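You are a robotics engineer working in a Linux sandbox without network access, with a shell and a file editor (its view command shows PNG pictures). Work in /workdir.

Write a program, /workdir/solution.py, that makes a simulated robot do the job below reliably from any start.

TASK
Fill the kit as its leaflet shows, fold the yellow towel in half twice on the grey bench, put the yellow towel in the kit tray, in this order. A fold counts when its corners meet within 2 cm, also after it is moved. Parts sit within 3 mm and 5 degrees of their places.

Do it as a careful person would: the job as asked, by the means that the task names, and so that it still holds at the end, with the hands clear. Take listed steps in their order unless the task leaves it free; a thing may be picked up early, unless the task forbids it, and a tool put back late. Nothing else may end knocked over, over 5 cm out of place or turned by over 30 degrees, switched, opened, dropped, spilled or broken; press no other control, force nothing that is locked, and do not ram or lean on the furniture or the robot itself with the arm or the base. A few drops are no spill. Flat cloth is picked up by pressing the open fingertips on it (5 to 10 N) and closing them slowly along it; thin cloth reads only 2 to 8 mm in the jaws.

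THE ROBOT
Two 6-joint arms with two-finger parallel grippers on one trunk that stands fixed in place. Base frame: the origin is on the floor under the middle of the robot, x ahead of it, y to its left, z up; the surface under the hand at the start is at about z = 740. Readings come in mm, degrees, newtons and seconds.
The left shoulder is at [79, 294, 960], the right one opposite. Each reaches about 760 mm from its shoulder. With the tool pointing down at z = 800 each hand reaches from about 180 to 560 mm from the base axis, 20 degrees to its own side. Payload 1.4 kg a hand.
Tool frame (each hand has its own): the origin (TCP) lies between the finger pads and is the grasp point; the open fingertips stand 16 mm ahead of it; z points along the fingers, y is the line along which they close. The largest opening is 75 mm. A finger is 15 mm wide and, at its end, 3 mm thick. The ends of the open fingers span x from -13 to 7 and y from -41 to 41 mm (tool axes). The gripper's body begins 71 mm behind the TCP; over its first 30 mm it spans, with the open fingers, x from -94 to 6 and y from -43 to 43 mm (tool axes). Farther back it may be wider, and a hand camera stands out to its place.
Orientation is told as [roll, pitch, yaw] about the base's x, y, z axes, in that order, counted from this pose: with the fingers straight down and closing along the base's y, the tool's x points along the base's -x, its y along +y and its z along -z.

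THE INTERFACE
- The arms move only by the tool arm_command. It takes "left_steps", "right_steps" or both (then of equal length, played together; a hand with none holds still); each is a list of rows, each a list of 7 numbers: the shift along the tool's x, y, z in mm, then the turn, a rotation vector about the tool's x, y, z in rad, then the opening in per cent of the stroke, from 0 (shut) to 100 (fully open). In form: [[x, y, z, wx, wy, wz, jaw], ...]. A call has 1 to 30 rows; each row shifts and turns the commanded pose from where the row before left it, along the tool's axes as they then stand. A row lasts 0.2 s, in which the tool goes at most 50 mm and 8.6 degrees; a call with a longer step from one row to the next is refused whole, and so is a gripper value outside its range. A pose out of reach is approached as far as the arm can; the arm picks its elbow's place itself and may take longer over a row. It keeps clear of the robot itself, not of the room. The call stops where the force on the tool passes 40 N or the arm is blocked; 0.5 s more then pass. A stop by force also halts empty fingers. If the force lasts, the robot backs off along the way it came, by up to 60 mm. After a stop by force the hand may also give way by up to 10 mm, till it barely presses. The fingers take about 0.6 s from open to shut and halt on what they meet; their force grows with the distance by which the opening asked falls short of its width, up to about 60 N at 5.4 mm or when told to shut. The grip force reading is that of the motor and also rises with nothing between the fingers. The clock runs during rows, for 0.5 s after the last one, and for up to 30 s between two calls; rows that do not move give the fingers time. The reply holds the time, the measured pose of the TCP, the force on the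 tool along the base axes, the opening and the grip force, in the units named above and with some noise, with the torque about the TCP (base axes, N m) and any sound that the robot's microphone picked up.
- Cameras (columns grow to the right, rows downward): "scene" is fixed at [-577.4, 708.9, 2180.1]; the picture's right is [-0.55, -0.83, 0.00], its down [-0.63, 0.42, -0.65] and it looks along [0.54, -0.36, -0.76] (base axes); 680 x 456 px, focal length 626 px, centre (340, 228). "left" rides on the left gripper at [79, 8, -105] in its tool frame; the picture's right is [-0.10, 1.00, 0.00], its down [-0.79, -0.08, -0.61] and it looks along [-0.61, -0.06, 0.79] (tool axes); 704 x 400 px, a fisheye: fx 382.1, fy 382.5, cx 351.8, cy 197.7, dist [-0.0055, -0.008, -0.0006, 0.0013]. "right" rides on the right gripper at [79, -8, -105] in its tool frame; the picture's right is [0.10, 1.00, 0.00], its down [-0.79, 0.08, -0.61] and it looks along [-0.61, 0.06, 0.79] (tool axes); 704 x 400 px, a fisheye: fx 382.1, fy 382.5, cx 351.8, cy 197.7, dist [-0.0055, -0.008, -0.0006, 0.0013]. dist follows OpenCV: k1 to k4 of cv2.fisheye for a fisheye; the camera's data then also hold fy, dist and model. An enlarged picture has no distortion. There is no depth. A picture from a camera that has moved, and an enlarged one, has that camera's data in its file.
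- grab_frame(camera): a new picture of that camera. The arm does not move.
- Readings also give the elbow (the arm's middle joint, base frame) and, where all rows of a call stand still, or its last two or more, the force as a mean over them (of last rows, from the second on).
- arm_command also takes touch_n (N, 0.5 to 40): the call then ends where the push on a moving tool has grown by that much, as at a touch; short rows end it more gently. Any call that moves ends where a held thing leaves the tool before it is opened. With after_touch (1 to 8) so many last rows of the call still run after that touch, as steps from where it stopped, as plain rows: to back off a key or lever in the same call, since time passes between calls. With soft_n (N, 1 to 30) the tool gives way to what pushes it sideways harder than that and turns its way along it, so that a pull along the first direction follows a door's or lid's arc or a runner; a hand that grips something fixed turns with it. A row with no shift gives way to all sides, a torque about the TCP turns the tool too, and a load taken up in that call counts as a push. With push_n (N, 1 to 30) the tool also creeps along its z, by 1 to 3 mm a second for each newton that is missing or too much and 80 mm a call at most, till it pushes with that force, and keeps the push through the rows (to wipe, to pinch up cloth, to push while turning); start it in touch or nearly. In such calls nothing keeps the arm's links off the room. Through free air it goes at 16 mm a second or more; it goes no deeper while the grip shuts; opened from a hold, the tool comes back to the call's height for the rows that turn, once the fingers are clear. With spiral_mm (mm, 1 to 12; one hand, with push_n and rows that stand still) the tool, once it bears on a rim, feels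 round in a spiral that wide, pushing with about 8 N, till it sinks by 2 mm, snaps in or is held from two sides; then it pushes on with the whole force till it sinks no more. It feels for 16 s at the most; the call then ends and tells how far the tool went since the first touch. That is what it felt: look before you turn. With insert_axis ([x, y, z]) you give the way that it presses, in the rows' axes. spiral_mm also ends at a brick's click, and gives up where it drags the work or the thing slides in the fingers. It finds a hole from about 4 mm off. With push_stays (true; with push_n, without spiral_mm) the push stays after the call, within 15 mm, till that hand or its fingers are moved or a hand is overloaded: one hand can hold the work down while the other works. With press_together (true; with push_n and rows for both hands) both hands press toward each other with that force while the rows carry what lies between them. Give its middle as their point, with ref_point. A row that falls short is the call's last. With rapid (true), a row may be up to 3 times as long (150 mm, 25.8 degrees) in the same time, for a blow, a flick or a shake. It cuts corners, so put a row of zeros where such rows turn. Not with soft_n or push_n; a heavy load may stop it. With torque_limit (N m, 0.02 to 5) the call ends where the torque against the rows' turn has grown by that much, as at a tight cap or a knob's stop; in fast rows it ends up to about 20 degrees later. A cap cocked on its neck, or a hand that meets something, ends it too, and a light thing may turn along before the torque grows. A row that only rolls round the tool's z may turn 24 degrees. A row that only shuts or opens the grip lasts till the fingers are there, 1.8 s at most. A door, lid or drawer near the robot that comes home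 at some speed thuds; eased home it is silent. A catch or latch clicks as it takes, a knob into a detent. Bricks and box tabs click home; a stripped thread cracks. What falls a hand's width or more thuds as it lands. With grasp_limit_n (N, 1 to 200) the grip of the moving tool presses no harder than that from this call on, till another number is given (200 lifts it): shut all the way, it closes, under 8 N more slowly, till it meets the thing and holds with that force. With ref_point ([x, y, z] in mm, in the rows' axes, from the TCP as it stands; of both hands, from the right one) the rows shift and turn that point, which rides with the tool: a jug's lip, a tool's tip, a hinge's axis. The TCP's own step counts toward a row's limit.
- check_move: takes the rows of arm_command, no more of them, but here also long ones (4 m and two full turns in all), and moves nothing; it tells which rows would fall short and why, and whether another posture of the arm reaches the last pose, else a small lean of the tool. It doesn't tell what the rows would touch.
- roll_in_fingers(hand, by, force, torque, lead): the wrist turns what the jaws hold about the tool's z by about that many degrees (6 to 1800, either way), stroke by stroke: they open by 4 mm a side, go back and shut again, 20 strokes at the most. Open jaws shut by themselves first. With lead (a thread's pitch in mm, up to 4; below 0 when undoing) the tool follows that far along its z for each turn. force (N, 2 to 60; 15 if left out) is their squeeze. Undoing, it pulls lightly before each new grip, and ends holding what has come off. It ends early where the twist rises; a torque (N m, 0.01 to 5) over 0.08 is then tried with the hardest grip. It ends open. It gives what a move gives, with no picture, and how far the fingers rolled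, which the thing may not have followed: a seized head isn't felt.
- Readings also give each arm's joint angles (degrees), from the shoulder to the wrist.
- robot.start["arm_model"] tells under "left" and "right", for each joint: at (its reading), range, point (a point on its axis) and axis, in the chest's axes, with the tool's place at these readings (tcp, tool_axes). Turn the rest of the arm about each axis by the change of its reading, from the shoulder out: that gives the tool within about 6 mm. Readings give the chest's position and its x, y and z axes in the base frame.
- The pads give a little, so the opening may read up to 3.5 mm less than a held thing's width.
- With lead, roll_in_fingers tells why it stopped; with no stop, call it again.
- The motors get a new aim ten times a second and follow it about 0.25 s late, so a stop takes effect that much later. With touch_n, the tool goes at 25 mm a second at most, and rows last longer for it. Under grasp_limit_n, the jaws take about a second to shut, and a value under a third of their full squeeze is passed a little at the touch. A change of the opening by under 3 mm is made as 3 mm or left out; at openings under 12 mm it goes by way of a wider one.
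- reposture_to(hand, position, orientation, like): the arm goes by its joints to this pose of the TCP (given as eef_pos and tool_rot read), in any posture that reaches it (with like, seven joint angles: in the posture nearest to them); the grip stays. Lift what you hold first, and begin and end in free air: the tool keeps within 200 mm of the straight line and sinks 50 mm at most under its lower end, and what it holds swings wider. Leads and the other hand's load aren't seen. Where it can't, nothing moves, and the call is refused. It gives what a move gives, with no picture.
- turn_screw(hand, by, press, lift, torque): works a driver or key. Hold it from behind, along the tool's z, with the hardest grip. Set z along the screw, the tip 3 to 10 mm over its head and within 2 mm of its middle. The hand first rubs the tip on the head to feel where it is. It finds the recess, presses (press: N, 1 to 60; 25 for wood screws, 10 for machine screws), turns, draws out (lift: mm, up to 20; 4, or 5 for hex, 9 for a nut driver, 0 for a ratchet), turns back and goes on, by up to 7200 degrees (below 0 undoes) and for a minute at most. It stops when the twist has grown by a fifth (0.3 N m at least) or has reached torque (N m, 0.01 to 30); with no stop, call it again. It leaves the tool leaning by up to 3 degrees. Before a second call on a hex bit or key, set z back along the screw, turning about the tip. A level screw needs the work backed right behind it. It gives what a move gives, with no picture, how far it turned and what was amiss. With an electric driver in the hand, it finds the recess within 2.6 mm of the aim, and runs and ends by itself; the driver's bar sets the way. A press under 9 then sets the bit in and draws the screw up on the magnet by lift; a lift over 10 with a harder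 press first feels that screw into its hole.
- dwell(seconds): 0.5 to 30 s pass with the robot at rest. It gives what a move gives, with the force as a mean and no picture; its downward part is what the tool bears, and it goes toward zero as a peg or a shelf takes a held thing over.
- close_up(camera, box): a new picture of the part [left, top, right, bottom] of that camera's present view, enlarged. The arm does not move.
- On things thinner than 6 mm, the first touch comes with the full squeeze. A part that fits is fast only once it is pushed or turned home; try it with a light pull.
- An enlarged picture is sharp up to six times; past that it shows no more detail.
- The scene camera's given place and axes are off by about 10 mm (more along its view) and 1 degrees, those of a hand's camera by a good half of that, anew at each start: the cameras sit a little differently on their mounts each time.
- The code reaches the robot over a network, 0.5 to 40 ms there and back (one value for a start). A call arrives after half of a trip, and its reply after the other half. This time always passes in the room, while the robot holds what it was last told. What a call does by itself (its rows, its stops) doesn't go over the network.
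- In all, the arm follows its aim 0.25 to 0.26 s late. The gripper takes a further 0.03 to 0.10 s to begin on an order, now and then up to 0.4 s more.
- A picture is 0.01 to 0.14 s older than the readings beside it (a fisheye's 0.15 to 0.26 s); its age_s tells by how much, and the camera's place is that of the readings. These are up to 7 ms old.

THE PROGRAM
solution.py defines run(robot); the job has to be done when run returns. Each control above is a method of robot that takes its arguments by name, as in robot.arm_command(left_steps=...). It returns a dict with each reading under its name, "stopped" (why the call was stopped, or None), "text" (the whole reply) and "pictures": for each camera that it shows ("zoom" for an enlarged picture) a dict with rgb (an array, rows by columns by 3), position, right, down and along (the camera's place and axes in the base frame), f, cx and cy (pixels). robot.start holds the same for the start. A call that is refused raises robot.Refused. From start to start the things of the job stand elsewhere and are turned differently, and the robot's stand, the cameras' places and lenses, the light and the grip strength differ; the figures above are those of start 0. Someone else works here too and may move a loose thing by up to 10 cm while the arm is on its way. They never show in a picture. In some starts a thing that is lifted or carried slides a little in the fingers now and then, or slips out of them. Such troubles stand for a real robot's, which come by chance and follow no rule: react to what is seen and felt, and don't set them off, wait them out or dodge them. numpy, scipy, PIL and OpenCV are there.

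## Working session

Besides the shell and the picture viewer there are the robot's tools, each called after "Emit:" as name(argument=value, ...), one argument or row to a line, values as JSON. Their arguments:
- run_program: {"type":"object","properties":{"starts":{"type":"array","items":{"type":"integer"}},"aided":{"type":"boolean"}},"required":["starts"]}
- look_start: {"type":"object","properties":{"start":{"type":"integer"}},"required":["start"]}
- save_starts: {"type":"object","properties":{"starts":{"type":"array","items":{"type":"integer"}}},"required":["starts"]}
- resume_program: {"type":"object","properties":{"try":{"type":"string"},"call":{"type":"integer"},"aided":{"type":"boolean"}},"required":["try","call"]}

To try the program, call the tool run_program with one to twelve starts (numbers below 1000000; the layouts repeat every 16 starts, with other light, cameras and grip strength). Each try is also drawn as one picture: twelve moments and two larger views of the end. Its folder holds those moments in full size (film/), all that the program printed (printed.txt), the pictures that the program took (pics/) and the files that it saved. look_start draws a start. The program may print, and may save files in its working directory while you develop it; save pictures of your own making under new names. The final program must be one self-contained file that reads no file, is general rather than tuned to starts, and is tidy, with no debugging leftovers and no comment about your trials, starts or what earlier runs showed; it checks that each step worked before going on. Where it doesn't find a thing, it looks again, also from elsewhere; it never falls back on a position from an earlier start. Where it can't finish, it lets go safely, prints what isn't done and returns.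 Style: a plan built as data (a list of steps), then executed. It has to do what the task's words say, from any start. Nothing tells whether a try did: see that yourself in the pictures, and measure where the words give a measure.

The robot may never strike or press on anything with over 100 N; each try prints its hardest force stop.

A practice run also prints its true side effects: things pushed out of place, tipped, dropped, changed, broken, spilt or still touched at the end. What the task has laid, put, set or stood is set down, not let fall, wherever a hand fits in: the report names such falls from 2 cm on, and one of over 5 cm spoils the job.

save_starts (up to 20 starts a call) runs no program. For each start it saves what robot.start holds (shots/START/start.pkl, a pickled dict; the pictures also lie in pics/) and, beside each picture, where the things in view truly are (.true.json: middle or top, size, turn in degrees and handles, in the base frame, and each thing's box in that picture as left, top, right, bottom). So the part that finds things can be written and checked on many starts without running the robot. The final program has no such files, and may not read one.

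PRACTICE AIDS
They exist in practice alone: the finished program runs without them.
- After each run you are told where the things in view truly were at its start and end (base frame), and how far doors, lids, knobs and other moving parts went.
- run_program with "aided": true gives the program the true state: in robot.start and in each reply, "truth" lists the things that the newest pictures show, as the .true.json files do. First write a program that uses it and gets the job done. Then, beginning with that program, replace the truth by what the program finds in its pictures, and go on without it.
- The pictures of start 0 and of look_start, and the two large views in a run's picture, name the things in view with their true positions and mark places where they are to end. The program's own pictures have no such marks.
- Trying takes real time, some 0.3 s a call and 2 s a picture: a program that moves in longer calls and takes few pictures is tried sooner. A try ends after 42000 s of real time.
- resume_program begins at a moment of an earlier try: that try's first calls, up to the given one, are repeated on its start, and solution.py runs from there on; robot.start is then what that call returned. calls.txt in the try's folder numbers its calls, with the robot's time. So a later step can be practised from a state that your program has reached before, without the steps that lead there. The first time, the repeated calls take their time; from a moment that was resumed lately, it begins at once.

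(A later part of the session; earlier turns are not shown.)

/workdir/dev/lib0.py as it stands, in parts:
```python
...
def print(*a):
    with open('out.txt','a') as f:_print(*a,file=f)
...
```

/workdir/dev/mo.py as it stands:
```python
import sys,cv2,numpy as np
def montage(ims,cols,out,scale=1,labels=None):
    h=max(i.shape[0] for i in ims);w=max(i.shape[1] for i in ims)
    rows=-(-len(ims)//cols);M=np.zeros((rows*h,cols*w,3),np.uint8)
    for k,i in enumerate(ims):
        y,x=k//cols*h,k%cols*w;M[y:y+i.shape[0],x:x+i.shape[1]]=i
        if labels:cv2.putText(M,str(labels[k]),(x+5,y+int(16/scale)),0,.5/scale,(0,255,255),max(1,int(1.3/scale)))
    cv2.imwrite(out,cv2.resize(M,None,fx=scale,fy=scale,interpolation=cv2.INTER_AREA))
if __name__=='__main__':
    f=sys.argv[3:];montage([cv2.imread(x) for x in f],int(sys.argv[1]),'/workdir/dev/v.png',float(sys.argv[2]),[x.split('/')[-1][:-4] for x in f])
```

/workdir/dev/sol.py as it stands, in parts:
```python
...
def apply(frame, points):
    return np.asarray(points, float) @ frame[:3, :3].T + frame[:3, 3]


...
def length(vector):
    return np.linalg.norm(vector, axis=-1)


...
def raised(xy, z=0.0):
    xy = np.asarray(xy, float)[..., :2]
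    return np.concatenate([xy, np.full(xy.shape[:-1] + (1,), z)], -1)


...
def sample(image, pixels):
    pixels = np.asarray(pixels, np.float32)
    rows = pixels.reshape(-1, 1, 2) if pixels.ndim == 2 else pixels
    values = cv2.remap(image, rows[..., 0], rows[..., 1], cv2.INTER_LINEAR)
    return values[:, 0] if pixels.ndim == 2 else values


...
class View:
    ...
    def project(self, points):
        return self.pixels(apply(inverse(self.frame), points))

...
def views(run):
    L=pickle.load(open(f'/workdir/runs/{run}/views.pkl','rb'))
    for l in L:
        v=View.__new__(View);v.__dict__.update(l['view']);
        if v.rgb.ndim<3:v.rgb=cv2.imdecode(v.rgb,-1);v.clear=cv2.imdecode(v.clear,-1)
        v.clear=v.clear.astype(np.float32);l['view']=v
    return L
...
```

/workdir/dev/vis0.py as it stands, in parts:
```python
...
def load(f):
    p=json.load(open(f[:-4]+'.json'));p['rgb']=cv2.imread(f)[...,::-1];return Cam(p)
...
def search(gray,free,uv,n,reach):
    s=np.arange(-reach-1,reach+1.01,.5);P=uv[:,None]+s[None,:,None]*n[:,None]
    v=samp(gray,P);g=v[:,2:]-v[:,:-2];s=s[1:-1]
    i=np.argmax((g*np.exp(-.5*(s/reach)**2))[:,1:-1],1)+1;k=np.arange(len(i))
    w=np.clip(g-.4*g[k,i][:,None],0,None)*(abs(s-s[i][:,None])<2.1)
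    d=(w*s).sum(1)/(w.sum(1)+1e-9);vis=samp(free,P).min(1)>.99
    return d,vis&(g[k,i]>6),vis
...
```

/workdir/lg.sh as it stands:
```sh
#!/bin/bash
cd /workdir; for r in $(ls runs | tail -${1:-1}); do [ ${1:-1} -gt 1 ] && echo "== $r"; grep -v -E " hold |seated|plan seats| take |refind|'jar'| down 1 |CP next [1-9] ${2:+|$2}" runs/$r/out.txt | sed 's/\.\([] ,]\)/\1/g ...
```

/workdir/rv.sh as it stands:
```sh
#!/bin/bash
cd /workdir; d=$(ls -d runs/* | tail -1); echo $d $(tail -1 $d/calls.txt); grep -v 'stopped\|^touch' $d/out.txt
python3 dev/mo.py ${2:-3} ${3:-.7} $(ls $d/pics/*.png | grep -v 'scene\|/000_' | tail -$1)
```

```bash
cd /workdir && ./lg.sh 1 "left the tool|shut" 170 | tail -90; cat dev/vs.py dev/vz.py dev/ed.py
```

```text
201: shape 0.24 [-72 391] -43 [208 128] 26 [36, 11, 8, 12] [[-36,397,1],[-71,294,1],[-47,329,42],[-135,482,1]]
201: trail ['left', [-126.9, 464.8]]
215: CP next 10 mark t 346.9 301
220: shape 0.26 [-22 32] 10 [115 309] 51 [[4,-1,1],[-122,178,1],[-70,-32,1],[-51,-82,17]]
220: trail ['left', [-40.8, -106.3]]
235: CP next 10 mark t 402.2 399
237: shape 0.26 [-25 68] 9 [212 135] 27 [16, 5, 35, 8] [[-1,41,6],[-133,125,2],[30,45,1],[104,70,9]]
237: trail ['left', [-114.3, 91.4]]
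251: CP next 10 mark t 445.3 478
253: shape 0.36 [-41 32] -22 [173 316] 82 [[-110,129,28],[-62,-86,26],[-34,95,5],[20,128,1]]
253: pair 4.9 [-39 -111 71 122] [149 165] True
264: taut 299.23 277.02
270: CP next 10 mark t 504.7 611
277: shape 0.34 [-111 61] 9 [138 327] 61 [[-215,164,4],[-165,-85,1],[-86,-13,1],[-109,239,9]]
277: trail ['left', [-132.5, 210.6]]
291: CP next 10 mark t 562.2 689
293: shape 0.43 [-52 35] 13 [154 342] 50 [[-1,135,21],[-33,225,1],[32,147,3],[-27,-160,4]]
293: pair 7.1 [-34 -125 13 108] [163 172] True
303: taut 259.49 246.51
309: CP next 10 mark t 614.5 796
314: shape 0.73 [-31 55] -5 [287 276] 41 [[19,-8,1],[122,177,4],[-197,198,15],[-189,-92,1]]
314: pair 2.1 [84 168 -157 184] [259 -93] False
314: pair 5.6 [88 -7 104 144] [166 179] True
325: taut 170.24 156.38
331: CP next 10 mark t 695.0 896
337: shape 0.64 [-26 86] 12 [266 224] 75 [[-180,-81,1],[-110,158,2],[79,223,1],[91,-80,8]]
337: pair 0.9 [79 -46 70 189] [174 -166] True
347: taut 284.28 257.33
353: CP next 10 mark t 767.5 989
353: FAIL spread the towel the towel does not lie open yet
354: CP next 10 spread_towel t 768.5 990
360: shape 0.8 [-21 46] 3 [264 314] 36 [[122,-100,1],[101,206,1],[-113,195,3],[-187,-87,1]]
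360: pair 0.4 [100 -69 90 170] [190 188] True
370: taut 255.22 241.71
376: CP next 10 mark t 844.4 1085
383: shape 0.75 [-39 63] 3 [263 313] 19 [-3, 3, 3, 15] [[-116,-101,2],[-105,177,2],[82,228,1],[99,-83,12]]
384: CP next 11 spread_towel t 867.1 1098
389: lying end [-1 1.5 -0.6] 0.35 0.01 [156, 156, 97, 88]
393: 309 [[13, -96, 1], [18, 98, 1]] [8, 22]
395: hung 2.5, 342 2.7, 346 [[57,-119,37],[75,185,39],[144,142,343],[139,-65,343]]
398: lying end [19.8 3.5 -1.1] 0.26 0.01 [88, 83, 77, 67]
398: [[3,154,1],[6,-158,1],[41,-103,2],[44,101,1]]
403: [[13, -99, 5], [18, 100, 6]] [[0,155,1],[4,-157,1],[4,-116,3],[23,113,2]]
411: CP next 12 fold_once t 923.5 1210
417: shape 0.5 [-81 39] -2 [166 316] 6 [8, 4, 4, 2] [[-4,-122,1],[4,196,1],[7,182,3],[-23,-115,9]]
419: CP next 13 check_fold t 945.6 1224
422: lying end [-1 -0.3 0.7] 0.31 0.00 [0, 0, 91, 91]
427: [43 -15 2] [[8,-54,14],[313,-83,1],[300,-86,3],[33,-60,21]]
429: [48 28 17] [[28,71,5],[2,81,1],[9,82,4],[22,49,4]]
435: [[29,76,5],[2,81,1],[8,83,4],[20,56,5]]
437: [[28,80,4],[2,81,1],[7,82,3],[24,71,5]]
439: [[24,72,5],[0,75,1],[4,77,3],[21,66,5]]
441: [[23,80,6],[0,79,2],[2,81,3],[23,72,5]]
445: CP next 14 fold_again t 1008.0 1386
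448: shape 0.25 [-79 112] -1 [164 159] 4 [4, 3, 4, 2] [4,194,1] [[1,-2,2],[-8,-23,4],[0,-23,5]] SPREAD 25
450: CP next 15 check_fold t 1018.8 1394
450: crease 38.63 ['left', -2, 20, 'right', -1, 0]
462: taken 3.8, 47 3.4, 40 [-4,179,1] [[0,-2,1],[-14,-13,3],[-12,-7,4]] SPREAD 19
465: alone 29.6, 201 3.4, 40 [-4,180,1] [[1,-2,1],[-13,-14,3],[-10,-7,4]] SPREAD 19
465: FAIL put the towel in the tray the fingers did not catch all layers
469: CP next 14 stow_towel t 1061.9 1485
469: real time 1485
from sol import *
from mo import montage
import sys,os,re
R=sorted(os.listdir('../runs'));a=sys.argv[1];ims=[];lab=[]
for r in (R[-int(a):] if a.isdigit() else [x for x in R if re.search(a,x)]):
  G=[]
  for v in views(r):
    if v['tag']!='towel':continue
    G.append(v)
    if 'shape' not in v:continue
    P=v['shape'];c=(P.max(0)+P.min(0))/2;h=max(np.ptp(P,axis=0).max()/2+25,110);k=2*h/400
    cells=raised(c+h-k*np.stack(np.mgrid[:400,:400],-1));im=np.zeros((400,400,3),np.uint8)
    for g in G[::-1]:
      col,seen=g['view'].colours(cells);im[seen]=col[seen][:,::-1]
    px=lambda p:tuple(((c+h-p[:2])/k)[::-1].round().astype(int).tolist())
    for p in P[::2]:cv2.circle(im,px(p),0,(255,0,0),-1)
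    if 'yellow towel' in v['truth']:
      T=v['T0']
      for i,p in enumerate(apply(T,v['truth']['yellow towel']['own_corners'])):cv2.circle(im,px(p),4,(255,0,255),1);cv2.putText(im,str(i),px(p),0,.5,(0,0,0),1)
    ims.append(im);lab.append(f"{r[:3]} {v['n']} x{len(G)} {c.round()}");G=[]
s=eval('slice(%s)'%sys.argv[4]) if len(sys.argv)>4 else slice(None)
montage(ims[s],min(len(ims[s]),int(sys.argv[2])),'v.png',float(sys.argv[3]),lab[s])
import sys,os
exec(open('/workdir/dev/sol.py').read())
runs=sorted(os.listdir('/workdir/runs'))
R=runs[-int(sys.argv[1]):] if sys.argv[1].isdigit() and len(sys.argv[1])<3 else [r for r in runs if re.search(sys.argv[1],r)]
out=[]
for r in R:
    L=[l for l in views(r) if 'shape' in l]
    for l in ([l for l in L if str(l['n']) in sys.argv[2].split(',')] if len(sys.argv)>2 else L[-1:]):
        c=(l['shape'].min(0)+l['shape'].max(0))/2;h=np.ptp(l['shape'],axis=0).max()/2+20
        cells=raised(np.stack(np.meshgrid(c[0]+np.linspace(h,-h,340),c[1]+np.linspace(h,-h,340),indexing='ij'),-1),5)
        im=sample(l['view'].rgb,l['view'].project(cells))[...,::-1].copy();cv2.putText(im,f"{r[:3]} {l['n']}",(3,14),0,.5,(255,0,0));out.append(im)
cv2.imwrite('v.png',np.hstack(out))
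class F:
    def __init__(s,n):
        import glob;s.p=glob.glob(f'/workdir/src/{n}_*.py')[0] if len(n)==1 else '/workdir/'+n;s.t=open(s.p).read()
    def sub(s,a,b,new):
        i=s.t.index(a);j=s.t.index(b,i+1) if b else len(s.t);s.t=s.t[:i]+new+s.t[j:];return s.w()
    def rep(s,a,b):
        assert a in s.t,a;s.t=s.t.replace(a,b);return s.w()
    def w(s):open(s.p,'w').write(s.t);return s
```

```bash
cd /workdir && grep -h -E "shape 0\.(2|3).*SPREAD" runs/0[89]*/out.txt runs/1*/out.txt -H | sed 's/runs\///; s/\/out.txt//; s/_start/s/' | cut -c1-150 | tail -50; python3 - <<'E'
import json,glob
f=sorted(glob.glob('/workdir/shots/0/pics/*true.json'))[0]
d=json.load(open(f))
for t in (d if isinstance(d,list) else d.get('things',d)):
    if 'towel' in str(t)[:200]:print(str(t)[:900])
E
```

```text
080s7:513: shape 0.27 [-35. 60.] 37 [156. 183.] 16 [149. 175. 155. 171.] ['95/3', '83/3', '114/-3', '90/4'] [-25,175,1] [[3,-6,2],[20,-23,4],[-22,-31,
084s7:533: shape 0.28 [4. 55.] 59 [160. 178.] 5 [160. 184. 153. 180.] ['88/3', '83/5', '97/1', '89/3'] [-32,166,1] [[26,-9,4],[20,-12,6],[2,-9,12]] SP
085s7:525: shape 0.26 [-13. 53.] 20 [156. 170.] 7 [155. 168. 158. 174.] ['86/6', '88/5', '88/5', '86/4'] [31,160,1] [[7,-7,4],[3,-9,8],[-4,-9,19]] SPR
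085s7:554: shape 0.27 [76. -303.] -20 [186. 155.] 17 [162. 139. 183. 157.] ['97/3', '116/6', '100/10', '88/5'] [15,-197,6] [[26,-15,6],[15,-10,6],[21,
088s7:566: shape 0.27 [76. -315.] 15 [173. 164.] 7 [174. 163. 169. 159.] ['93/8', '93/3', '89/5', '100/4'] [11,-400,6] [[0,-7,13],[22,-7,17],[16,-9,23
089s7:563: shape 0.25 [60. -285.] -8 [174. 155.] 12 [176. 157. 165. 140.] ['100/4', '88/8', '97/5', '93/7'] [-12,-197,6] [[7,-1,5],[5,-3,6],[3,-4,18]]
092s12:344: shape 0.27 [68. 106.] 42 [169. 169.] 16 [9, 14, 22, 4] [77,206,1] [[-43,-27,0],[15,4,16],[-22,4,21]] SPREAD 68
092s12:348: shape 0.27 [66. 112.] 45 [162. 170.] 13 [5, 10, 16, 4] [77,206,1] [[-43,-27,0],[15,4,16],[-22,4,21]] SPREAD 68
102s0:404: shape 0.22 [-3. 113.] -5 [158. 142.] 14 [1, 6, 4, 5] [84,176,1] [[-6,0,2],[-29,-45,6],[-28,-10,13]] SPREAD 54
103s0:438: shape 0.23 [-10. 100.] -10 [158. 146.] 10 [2, 5, 4, 5] [82,157,1] [[-4,0,2],[-28,-54,6],[-25,-14,15]] SPREAD 61
104s0:439: shape 0.28 [-3. 136.] -2 [159. 183.] 8 [6, 3, 7, 0] [82,180,1] [[-5,0,2],[-10,44,3],[-13,49,4]] SPREAD 51
105s0:413: shape 0.28 [-10. 113.] 8 [159. 185.] 13 [11, 8, 10, 12] [74,185,1] [[-34,38,0],[-5,4,2],[-24,9,5]] SPREAD 51
106s0:416: shape 0.26 [-2. 126.] 0 [153. 176.] 7 [5, 4, 3, 4] [73,189,1] [[4,18,0],[-6,1,1],[3,23,8]] SPREAD 25
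107s0:407: shape 0.26 [-0. 114.] 0 [154. 170.] 3 [4, 3, 1, 3] [79,197,1] [[-5,2,2],[2,-28,4],[-4,-16,5]] SPREAD 31
107s0:430: shape 0.27 [54. -312.] 2 [161. 175.] 6 [10, 4, 7, 6] [126,-219,6] [[-2,-5,2],[6,-30,4],[8,-31,8]] SPREAD 33
107s0:438: shape 0.27 [53. -311.] 2 [160. 174.] 6 [8, 3, 7, 5] [126,-220,6] [[-2,-4,2],[6,-30,4],[8,-30,8]] SPREAD 32
108s0:413: shape 0.27 [0. 170.] -2 [155. 175.] 6 [4, 2, 0, 3] [82,253,1] [[-6,3,2],[1,-54,2],[-6,-24,8]] SPREAD 57
109s0:416: shape 0.26 [-21. 306.] -1 [156. 169.] 3 [4, 3, 4, 3] [60,386,1] [[-6,0,2],[-10,-6,3],[-12,-10,8]] SPREAD 18
110s0:417: shape 0.26 [-2. 108.] 3 [156. 169.] 5 [3, 3, 4, 3] [73,193,1] [[-6,4,2],[-10,2,3],[-8,-5,7]] SPREAD 12
111s0:420: shape 0.27 [-7. 218.] 2 [165. 167.] 14 [15, 7, 8, 4] [60,303,1] [[-5,0,2],[25,-20,3],[2,2,10]] SPREAD 36
115s0:429: shape 0.24 [-10. 218.] 0 [158. 157.] 9 [11, 2, -1, 2] [58,298,1] [[16,0,0],[-6,1,1],[-11,4,5]] SPREAD 28
117s0:416: shape 0.28 [-4. 148.] 3 [158. 179.] 8 [4, 4, 7, 2] [78,208,1] [[-14,32,0],[-5,2,1],[-16,35,3]] SPREAD 39
118s7:448: shape 0.25 [-79. 112.] -1 [164. 159.] 4 [4, 3, 4, 2] [4,194,1] [[1,-2,2],[-8,-23,4],[0,-23,5]] SPREAD 25
{'name': 'yellow towel', 'centre': [476.0, 320.0, 761.0], 'corners': [[346.0, 317.0, 757.0], [512.0, 238.0, 748.0], [574.0, 352.0, 741.0], [347.0, 387.0, 744.0]], 'top_z': 803.0, 'own_corners': [[503.0, 335.0, 741.0], [512.0, 238.0, 748.0], [498.0, 262.0, 789.0], [377.0, 364.0, 741.0]], 'lies_open': 0.28, 'box': [405, 18, 579, 233]}
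```

```bash
cd /workdir/dev && cat > vc.py <<'E'
import sys,os
exec(open('/workdir/dev/sol.py').read())
runs=sorted(os.listdir('/workdir/runs'))
R=runs[-int(sys.argv[1]):] if sys.argv[1].isdigit() and len(sys.argv[1])<3 else [r for r in runs if re.search(sys.argv[1],r)]
ks=[int(k) for k in sys.argv[2].split(',')];N=int(sys.argv[3]);cols=int(sys.argv[4]) if len(sys.argv)>4 else 3
out=[]
for r in R:
    for l in views(r):
        if l['tag']!='close' or l.get('k') not in ks:continue
        P=l['outline'];c=(P.min(0)+P.max(0))/2;h=np.ptp(P,axis=0).max()/2+12;z=9 if l['k']>15 else 4
        cells=raised(np.stack(np.meshgrid(c[0]+np.linspace(h,-h,N),c[1]+np.linspace(h,-h,N),indexing='ij'),-1),z)
        im=sample(l['view'].rgb,l['view'].project(cells))[...,::-1].copy();t=''
        if 'yellow towel' in l['truth']:
            Q=apply(l['T0'],l['truth']['yellow towel']['own_corners']);t=' %.0f'%length(Q[:,None]-Q).max()
            for p in Q:cv2.circle(im,tuple(((c+h-p[:2])/(2*h)*N)[::-1].round().astype(int).tolist()),2,(255,0,255),-1)
        cv2.putText(im,f"{r[:3]} {l['n']}{t}",(3,14),0,.5,(255,0,0));out.append(im)
while len(out)%min(cols,len(out)):out.append(out[0]*0)
cv2.imwrite('v.png',np.vstack([np.hstack(out[i:i+cols]) for i in range(0,len(out),cols)]))
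E
python3 vc.py 118 12,14 560
```

```text
(no output)
```

View /workdir/dev/v.png

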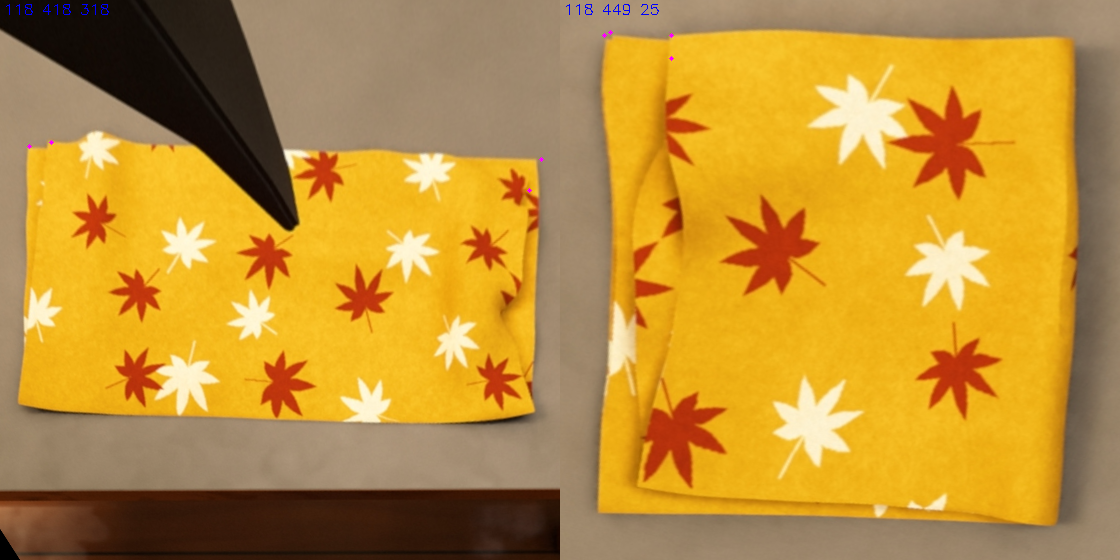

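```bash
cd /workdir && ls runs/092_start0 | head -20; f=runs/092_start0/solution.py; [ -f $f ] || f=src_ridge/i_fold.py; sed -n '/^def trail_out/,/^def edge_grips/p' $f; sed -n '/    def lay/,/^def /p' ${f/i_fold/h_cloth}; for s in 0 1 7 12 13 14; do echo == $s; grep -E "shape|trail|pair.*True|taut" runs/092_start$s/out.txt | head -9 | cut -c1-125; done
```

```text
calls.txt
cp126.pkl
cp203.pkl
cp209.pkl
cp223.pkl
cp240.pkl
cp259.pkl
cp276.pkl
cp296.pkl
cp315.pkl
cp337.pkl
cp346.pkl
cp367.pkl
cp373.pkl
cp392.pkl
cp413.pkl
cp434.pkl
cp454.pkl
cp470.pkl
cp493.pkl
def trail_out(work):
    """Lift the towel by the corner that stands out most, or failing that anywhere, and trail it out across the bench."""
    shape = work.towel
    middle = shape.points.mean(0)
    corners = sorted(shape.corners(), key=lambda corner: corner.doubt - length(corner.tip - middle) / 20 + work.random.uniform())
    spots = [corner.hem(side) for corner in corners for side in (1, -1)]
    spots += [(0.7 * point + 0.3 * middle, 90) for point in shape.points[::30]]
    tools = next(filter(None, (plan_pinch(work, [place], [axis], [(axis - 90, axis + 90)], 10) for place, axis in spots)), None)
    if tools is None:
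        raise Failure("the towel cannot be reached")
    log('trail', [(a.hand, t[:2, 3]) for a, t in tools.items()])
    hover(work, tools, 50)
    pinch(work, tools)
    hanger = Hanger(work, tools, 90)
    hanger.go([at_height(hanger.frame, 180)])
    hanger.lay(pose(raised(folding_place(work) + [-20, -110]), yawed(90)), 1.3 * TOWEL_SIDE)


def hang_out(work, tools):
    """Lift the towel by two spots of its rim, stretch it and lay it down toward the robot."""
    middle = folding_place(work, 0.4)
    hover(work, tools, 50)
    pinch(work, tools)
    hanger = Hanger(work, tools, 0)
    hanger.go([at_height(hanger.frame, 120), pose(raised(middle + [40, 0], TOWEL_SIDE + 30))])
    if hanger.loaded:
        hanger.tighten()
    end = pose(raised(middle + [15 + 35 * (work.towel.share < 0.5) - TOWEL_SIDE / 2, 0]))
    hanger.lay(end, TOWEL_SIDE - 25, work.leaflet_room(end[:3, 3]) / np.cos(np.radians(LEAFLET_LEAN)) - 15)


def edge_grips(work):
    def lay(self, end, hang, run_up=np.inf):
        """Lay the cloth, which hangs that far down, on what is under the frame `end`, and let go there."""
        stations = [(min(1.07 * hang + 25, run_up), hang + 25, 0), (min(1.07 * hang, run_up - 15), 0.97 * hang, 0),
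                    (0.8 * hang, 0.8 * hang, 0), (0.47 * hang, 0.47 * hang + 5, 10), (20, 28, 30), (0, 10, 35)]
        frames = [end @ twist([x, 0, z, 0, -tilt, 0]) for x, z, tilt in stations]
        self.go(frames[:1], rest=3)
        say(self.work, 'hung')
        self.go(frames[1:], rest=1)
        self.work.set_jaws({arm: 22 for arm in self.hands})
        self.go([end @ twist([-22, 0, 55, 0, -30, 0])], 15)
        self.widen(90)
        self.go([end @ twist([-10, 0, 110, 0, -10, 0])])
        say(self.work, 'laid')
        self.work.expect_towel(end, [-35, -180], [hang + 45, 180])

    def put_down(self, end, flaps):
        """Let go so that the cloth which each hand has gathered unfolds onto the y axis of the frame `end`."""
        slope, flap = np.polyfit([apply(self.hands[arm], FINGERTIP * UP)[1] for arm in flaps], list(flaps.values()), 1)
        line = end @ pose([flap, 0, 0], turn(-slope * UP))
        self.go([line @ twist([8, 0, 36, 0, -20, 0]), line @ twist([0, 0, 21, 0, -27, 0])], 10, 1)
        say(self.work, 'down')
        work_jaws(self.work, self.hands, [10, 22, 36, 50, 50], end[:3, 0])
        say(self.work, 'open')
        self.go([line @ twist([-25, 0, 70, 0, -25, 0])], 15)
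        self.widen(90)
        self.go([line @ pose([-10, 0, 120])])


def pat(work, corner, sweep=False):
== 0
226: shape 0.29 [12. 320.] -8 [240. 143.] 38 [[58,340,1],[67,243,8],[53,267,49],[-68,369,1]]
226: trail ['left', [85.7, 263.]]
244: shape 0.42 [-17. 63.] -11 [178. 281.] 40 [[12,138,1],[-28,-93,7],[-80,115,30],[-70,223,4]]
244: pair 5.89 [-63.6 190.6 -45.1 -72.1] [-17. 83.] True
253: taut 274.70 262.18
262: shape 0.51 [-56. 27.] 53 [232. 287.] 85 [[127,34,1],[-30,-136,1],[-130,93,1],[-136,209,1]]
262: trail ['left', [-117.6, 180.6]]
280: shape 0.43 [7. 68.] -16 [156. 336.] 55 [[-76,176,1],[40,255,3],[-35,103,4],[-69,-57,1]]
280: pair 3.55 [-54.8 150.6 -24.7 -89.6] [7. 33.] True
== 1
225: shape 0.3 [-16. 368.] -9 [252. 151.] 51 [[30,399,1],[40,291,3],[30,316,53],[-122,469,1]]
225: trail ['left', [-112. , 434.9]]
244: shape 0.39 [22. 87.] 23 [202. 305.] 101 [[-8,233,13],[12,200,2],[29,154,13],[31,-61,38]]
244: pair 5.09 [-4.4 -58.8 79.1 162.8] [172. 125.] True
257: taut 332.63 313.81
267: shape 0.48 [-48. 93.] 6 [171. 320.] 43 [[-34,185,1],[9,268,7],[43,-65,1],[-61,-59,22]]
267: trail ['left', [-12.3, 245.2]]
285: shape 0.52 [6. 124.] -20 [160. 370.] 56 [[-31,192,14],[14,-58,22],[-5,226,2],[76,312,1]]
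285: pair 1.63 [7.4 -48.2 121.7 203.5] [177. 131.] True
== 7
201: shape 0.25 [-72. 391.] 48 [128. 209.] 26 [11, 9, 11, 37] [[-36,397,1],[-71,294,1],[-47,329,42],[-135,482,1]]
201: trail ['left', [-126.4, 469.1]]
219: shape 0.56 [-48. 85.] -10 [222. 316.] 84 [[90,220,1],[-124,280,7],[4,34,1],[-1,-76,27]]
219: pair 2.84 [22.7 -65.7 67.8 195.4] [135. 170.] True
229: taut 284.72 270.68
240: shape 0.89 [-16. 59.] -4 [274. 334.] 5 [0, 6, 2, -3] [[-116,234,8],[135,216,1],[107,-118,1],[-155,-86,29]]
240: pair 1.27 [93.5 -85.2 116.5 187.5] [173. 177.] True
250: taut 294.55 276.14
261: shape 0.95 [-41. 89.] 5 [305. 332.] 37 [[88,274,1],[-148,217,28],[-184,-88,3],[118,-56,22]]
== 12
179: shape 0.27 [-42. 442.] -17 [222. 144.] 37 [[-1,446,1],[-15,344,6],[2,376,53],[-120,537,1]]
179: trail ['left', [-122. , 501.8]]
197: shape 0.44 [19. 153.] -20 [161. 339.] 66 [[-15,255,12],[46,346,1],[-19,166,2],[3,30,20]]
197: pair 4.72 [19.6 -5.4 127.6 253.4] [160. 151.] True
208: taut 325.62 305.14
219: shape 0.44 [-18. 170.] -6 [145. 345.] 63 [[4,275,1],[39,355,2],[44,99,18],[-117,59,1]]
219: trail ['left', [13.5, 331.5]]
237: shape 0.53 [9. 174.] 30 [227. 320.] 90 [[-65,236,8],[43,3,17],[89,286,5],[19,379,5]]
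237: pair 2.76 [-121.1 201.6 22. 7.4] [43. 71.] True
== 13
221: shape 0.28 [-35. 345.] -21 [227. 143.] 36 [[12,342,1],[-12,243,15],[-20,265,54],[-113,456,1]]
221: trail ['left', [-110.9, 424.1]]
239: shape 0.59 [-35. 62.] 53 [263. 268.] 57 [[53,136,2],[-57,252,1],[-31,97,2],[45,-98,1]]
239: pair 3.56 [21.1 -99.1 97.6 88.4] [183. 150.] True
250: taut 251.45 237.11
260: shape 0.74 [-39. 151.] 15 [266. 295.] 39 [[-158,274,1],[19,280,1],[122,7,1],[-162,-2,18]]
260: pair 3.61 [-145.8 -0.8 92. 22.1] [108. 86.] True
271: taut 266.42 207.70
283: shape 0.48 [-33. 102.] 25 [244. 238.] 65 [[-170,159,1],[12,211,1],[19,225,14],[-31,-57,11]]
== 14
197: shape 0.25 [17. 295.] -20 [199. 134.] 24 [35, 26, 19, 10] [[56,308,2],[35,211,6],[42,226,50],[-45,380,1]]
197: trail ['left', [-60.8, 349.4]]
215: shape 0.51 [-32. 114.] 11 [172. 326.] 52 [[-4,211,6],[-116,289,1],[26,54,1],[-12,-20,2]]
215: pair 5.04 [-30.9 -54.6 48. 167.7] [137. 174.] True
226: taut 285.43 263.01
240: shape 0.8 [-59. 107.] -11 [247. 333.] 21 [19, 3, 2, -3] [[-106,284,1],[97,251,1],[34,-80,1],[-165,41,1]]
240: pair 1.26 [17.4 -49.8 74.6 222.2] [171. 170.] True
250: taut 306.60 292.80
261: shape 0.9 [-4. 119.] 0 [277. 334.] 11 [4, 9, 4, 0] [[134,285,1],[-111,282,3],[-120,-49,3],[127,-42,5]]
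```

```bash
cd /workdir && awk -F: '$1>=201 && $1<=293' runs/118_start7/out.txt | grep -v CP | cut -c1-170; sed -n '202,216p' runs/118_start7/calls.txt | cut -c1-150; echo; sed -n '202,216p' runs/092_start7/calls.txt | cut -c1-150;  awk -F: '$1>=201 && $1<=219' runs/092_start7/out.txt | grep -v CP | cut -c1-170
```

```text
201: shape 0.24 [-72. 391.] -43 [208. 128.] 26 [36, 11, 8, 12] [[-36,397,1],[-71,294,1],[-47,329,42],[-135,482,1]]
201: trail ['left', [-126.9, 464.8]]
207: shut 2.1, 3 29.8, 203 [[-36,396,1],[-71,294,1],[-47,332,43],[-133,485,1]]
220: shape 0.26 [-22. 32.] 10 [115. 309.] 51 [[4,-1,1],[-122,178,1],[-70,-32,1],[-51,-82,17]]
220: trail ['left', [-40.8, -106.3]]
226: shut 4.8, 3 29.8, 203 [[4,-4,1],[-127,170,4],[-70,-32,1],[-46,-98,2]]
237: shape 0.26 [-25. 68.] 9 [212. 135.] 27 [16, 5, 35, 8] [[-1,41,6],[-133,125,2],[30,45,1],[104,70,9]]
237: trail ['left', [-114.3, 91.4]]
243: shut 2.9, 1 29.8, 203 [[-5,41,3],[-113,117,4],[24,42,1],[94,77,11]]
253: shape 0.36 [-41. 32.] -22 [173. 316.] 82 [[-110,129,28],[-62,-86,26],[-34,95,5],[20,128,1]]
253: pair 4.9 [-39. -111. 71. 122.] [149. 165.] True
261: shut 3.6, 1 3.4, 1 [[-38,140,13],[-38,-94,2],[-32,83,4],[21,128,1]]
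264: taut 299.23 277.02
277: shape 0.34 [-111. 61.] 9 [138. 327.] 61 [[-215,164,4],[-165,-85,1],[-86,-13,1],[-109,239,9]]
277: trail ['left', [-132.5, 210.6]]
283: shut 1.7, 2 22.1, 204 [[-217,165,4],[-164,-86,1],[-85,-12,1],[-105,219,18]]
293: shape 0.43 [-52. 35.] 13 [154. 342.] 50 [[-1,135,21],[-33,225,1],[32,147,3],[-27,-160,4]]
293: pair 7.1 [-34. -125. 13. 108.] [163. 172.] True
202 313.3 s arm_command
203 314.4 s arm_command
204 315.8 s arm_command
205 316.7 s arm_command
206 318.2 s arm_command
207 323.1 s arm_command
208 325.5 s arm_command
209 329.2 s arm_command
210 336.2 s arm_command
211 337.7 s arm_command
212 343.4 s arm_command
213 344.7 s arm_command
214 345.9 s arm_command
215 346.9 s dwell
216 354.1 s arm_command

202 313.3 s arm_command
203 314.4 s arm_command
204 315.7 s arm_command
205 316.6 s arm_command
206 318.2 s arm_command
207 326.3 s arm_command
208 328.4 s arm_command
209 332.0 s arm_command
210 338.7 s arm_command
211 340.8 s arm_command
212 346.6 s arm_command
213 347.9 s arm_command
214 349.0 s arm_command
215 350.0 s dwell
216 354.1 s arm_command
201: shape 0.25 [-72. 391.] 48 [128. 209.] 26 [11, 9, 11, 37] [[-36,397,1],[-71,294,1],[-47,329,42],[-135,482,1]]
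201: trail ['left', [-126.4, 469.1]]
207: pinned 3.8, 3 29.8, 204 [[4., 1., 3.]]
207: shut 3.8, 3 29.8, 204 [[-36,396,1],[-71,294,1],[-48,330,42],[-122,487,0]]
209: hung 3.4, 437 29.8, 204 [-20,434,46] [[-37,-42,126],[6,-40,128],[6,-13,406]] SPREAD 406
214: laid 22.5, 109 29.8, 204 [[90,220,1],[-124,280,7],[4,34,1],[-1,-76,27]]
219: shape 0.56 [-48. 85.] -10 [222. 316.] 84 [[90,220,1],[-124,280,7],[4,34,1],[-1,-76,27]]
219: pair 2.84 [22.7 -65.7 67.8 195.4] [135. 170.] True
```

```bash
cd /workdir && awk -F: '$1>=384' runs/118_start7/out.txt | grep -E "shut|STOP" | cut -c1-170; grep -c "left the tool" runs/11[0-8]*/out.txt | tr '\n' ' '; for r in 109 110 116 117; do echo == $r; grep -v -E "CP|left the tool" runs/${r}_start0/out.txt | sed 's/\.\([] ,]\)/\1/g; s/ ,/,/g' | head -14 | cut -c1-130; done
```

```text
393: shut 2.5, 1 2.7, 1 [[-107,-102,4],[-86,187,2],[86,190,1],[96,-49,1]]
427: shut 3.6, 2 54.0, 208 [[-33,-114,14],[4,191,1],[7,177,3],[-26,-89,21]]
457: shut 6.3, 5 0.0, 207 [5,187,1] [[1,-2,2],[-7,-23,3],[2,-25,4]] SPREAD 25
runs/110_start0/out.txt:0 runs/111_start0/out.txt:0 runs/112_start0/out.txt:0 runs/113_start0/out.txt:0 runs/114_start0/out.txt:1 runs/115_start0/out.txt:0 runs/116_start0/out.txt:0 runs/117_start0/out.txt:0 runs/118_start7/out.txt:1 == 109
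385: shut 2.8, 1 53.8, 210 [[59,286,3],[64,290,1],[41,-41,10],[45,-6,5]]
385: [[296, 12, 1], [857, -251, 210]] [[6,73,3],[2,78,1],[333,52,10],[298,57,5]]
387: over 2.8, 8 53.8, 210 [[60,287,3],[64,291,1],[32,235,42],[44,219,19]]
390: lying end [-0.2 3.5 -2.8] 3245 0.33 0.02 [-88.2 294.5 0]
390: lying end [-12.6 -13.6 3.3] 5129 0.42 0.01 [73.6 113.3 0]
390: short 40.14 [64 14 8] 2.8 [[5,74,3],[1,78,1],[57,46,42],[73,57,19]]
392: lying end [-39 -0.6 5.6] 4299 0.57 0.04 [-92.2 322.1 0]
392: lying end [-13 10.6 -4.4] 5271 0.43 0.02 [71.3 153.1 0]
392: short 40.26 [63 13 8] 2.8 [[10,74,3],[6,78,1],[56,46,41],[72,58,18]]
394: lying end [-30.1 3.7 -3.2] 4863 0.52 0.04 [-88.5 364.2 0]
394: lying end [-5.8 -18.9 3.2] 5041 0.40 0.02 [77.6 188.3 0]
394: short 27.13 [53 13 8] 2.8 [[5,75,3],[1,79,1],[46,46,41],[61,58,18]]
396: lying end [-23 6 -5.4] 5175 0.46 0.04 [-86.2 390.2 0]
396: lying end [-5 -17.1 6.3] 5150 0.42 0.02 [71.3 213.2 0]
== 110
380: lying end [0.4 1.4 1.6] 4061 0.25 0.00 [-77.7 186.7 0]
380: [[-1,73,3],[-1,78,1],[337,69,1],[327,67,4]]
382: lying end [0.8 -4.2 -0.8] 4125 0.36 0.00 [80.4 -146.7 0]
382: [[339,-66,3],[339,-71,1],[1,-76,1],[11,-73,4]]
391: shut 0.0, 3 4.4, 1 [[73,190,3],[79,189,1],[70,-114,4],[66,-117,12]]
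391: [[322, 21, 3], [51, -12, 1]] [[337,-66,3],[336,-72,1],[33,-67,4],[30,-63,12]]
394: over 0.0, 3 4.3, 15 [[72,193,3],[78,192,1],[65,128,34],[55,121,40]]
394: [[13, -14, 3], [46, 11, 15]] [[-2,72,3],[-1,78,1],[63,63,34],[70,53,40]]
398: [[13, -14, 3], [67, 12, 59]] [[-4,72,3],[-1,78,1],[50,74,26],[45,71,32]]
403: [[-13, -13, 52], [135, 10, 3]] [[-2,72,3],[1,79,1],[52,73,26],[47,71,32]]
406: stroked 0.0, 45 0.0, 3 [75,192,1] [[-6,4,2],[-11,1,5],[-7,-9,6]] SPREAD 14
406: [[-5,69,3],[-1,75,1],[8,68,7],[-2,64,6]]
408: stroked 0.0, 44 0.0, 3 [73,193,1] [[-6,3,2],[-11,0,4],[-14,-9,6]] SPREAD 18
408: [[-5,67,3],[-2,73,1],[7,59,7],[-2,62,5]]
== 116
381: lying end [0.7 -1.1 -1.2] 4326 0.33 0.00 [67.6 -42.1 0]
386: shut 2.8, 1 53.8, 210 [[59,286,3],[64,290,1],[42,-43,1],[45,-5,9]]
386: [37 -11 1] [[328,-65,3],[332,-70,1],[-1,-52,1],[37,-55,9]]
390: lying end [-6.8 3.4 -3.7] 4943 0.33 0.02 [-88.2 302.4 0]
390: lying end [-7.9 -5.3 4.3] 3771 0.37 0.00 [62.5 125 0]
390: short 29.79 112.01 [54 12 14] 2.8 [[9,74,4],[8,79,1],[81,34,48],[59,56,24]]
393: lying end [-10.3 2.5 -0.3] 5460 0.37 0.03 [-89.4 308.1 0]
393: lying end [-3.1 4.6 -0.2] 3676 0.36 0.00 [61.9 138.6 0]
393: short 20.08 126.91 [41 15 13] 2.6 [[19,74,3],[18,79,1],[76,43,41],[46,59,24]]
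396: lying end [-24.9 -10.3 18.4] 5675 0.38 0.03 [-98.2 307.9 0]
396: lying end [-2.6 47.2 -20] 2736 0.53 0.00 [63.2 156.4 0]
396: short 31.64 136.95 [54 12 15] 2.8 [[41,74,3],[42,80,1],[93,51,29],[56,56,26]]
399: lying end [-15.7 5.5 -2.2] 5880 0.35 0.03 [-86.6 351.2 0]
399: lying end [-23.7 0.5 1.7] 4548 0.48 0.00 [62.5 158.7 0]
== 117
378: lying end [2.6 -6.2 -1.6] 4501 0.26 0.01 [82.5 -146.1 0]
383: shut 2.9, 2 53.8, 207 [[75,184,3],[80,184,1],[47,-134,22],[68,-103,12]]
383: [48 -14 2] [[330,-61,3],[330,-66,1],[11,-42,22],[43,-62,12]]
387: lying end [-5.5 -59.7 53.7] 4972 0.46 0.06 [-107.1 132.3 0]
387: lying end [-0.1 -11.4 35.6] 1492 0.75 0.01 [81.9 182.1 0]
387: short -141.32 103.18 [55 17 15] 2.8 [[10,77,3],[11,82,1],[70,60,31],[70,62,13]]
390: lying end [-2.9 6.2 -5] 4953 0.30 0.03 [-72.6 204.5 0]
390: lying end [-8.3 -9 5.6] 3908 0.37 0.00 [75.7 22.2 0]
390: short 30.77 32.51 [52 15 12] 2.8 [[11,77,4],[11,83,1],[67,57,32],[72,60,12]]
393: lying end [-21.7 4.4 -1.9] 5658 0.42 0.06 [-74.7 222 0]
393: lying end [-1.1 0.4 1.7] 4084 0.35 0.00 [74.3 50.4 0]
393: short 16.03 47.90 [44 15 12] 2.8 [[17,76,3],[18,82,1],[60,55,35],[63,60,16]]
396: lying end [-17.1 8.3 -5.2] 5922 0.39 0.08 [-70.5 243.5 0]
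396: lying end [-13.4 -6.1 4.8] 4578 0.42 0.00 [74.1 55.1 0]
```

```bash
cd /workdir && grep -E "taken|alone|turned|out " runs/1*/out.txt runs/09*/out.txt | sed 's/runs\///; s/\/out.txt//; s/_start/s/' | grep -v "out of" | cut -c1-140 | head -30; grep -n -B1 "taken" runs/10[5-9]*/out.txt runs/11[0-5]*/out.txt | grep shut | cut -c1-140
```

```text
107s0:420: taken 10.0, 48 4.9, 42 [65,193,1] [[-5,3,2],[-2,-15,4],[3,-26,4]] SPREAD 30
107s0:423: alone 30.0, 202 4.4, 42 [65,194,1] [[-6,2,2],[3,-26,3],[-1,-14,4]] SPREAD 29
107s0:424: turned 30.0, 202 4.4, 39 [119,33,1] [[-6,2,2],[4,-26,4],[3,-19,6]] SPREAD 30
107s0:427: out 30.0, 202 20.2, 90 [126,-219,6] [[-2,-5,2],[6,-30,4],[8,-31,8]] SPREAD 33
113s0:398: taken 2.6, 56 2.3, 29 [[47,277,3],[50,283,1],[44,-41,1],[33,15,7]]
113s0:400: alone 29.6, 144 2.3, 29 [[46,276,3],[50,283,1],[44,-41,1],[33,16,4]]
118s7:462: taken 3.8, 47 3.4, 40 [-4,179,1] [[0,-2,1],[-14,-13,3],[-12,-7,4]] SPREAD 19
118s7:465: alone 29.6, 201 3.4, 40 [-4,180,1] [[1,-2,1],[-13,-14,3],[-10,-7,4]] SPREAD 19
```

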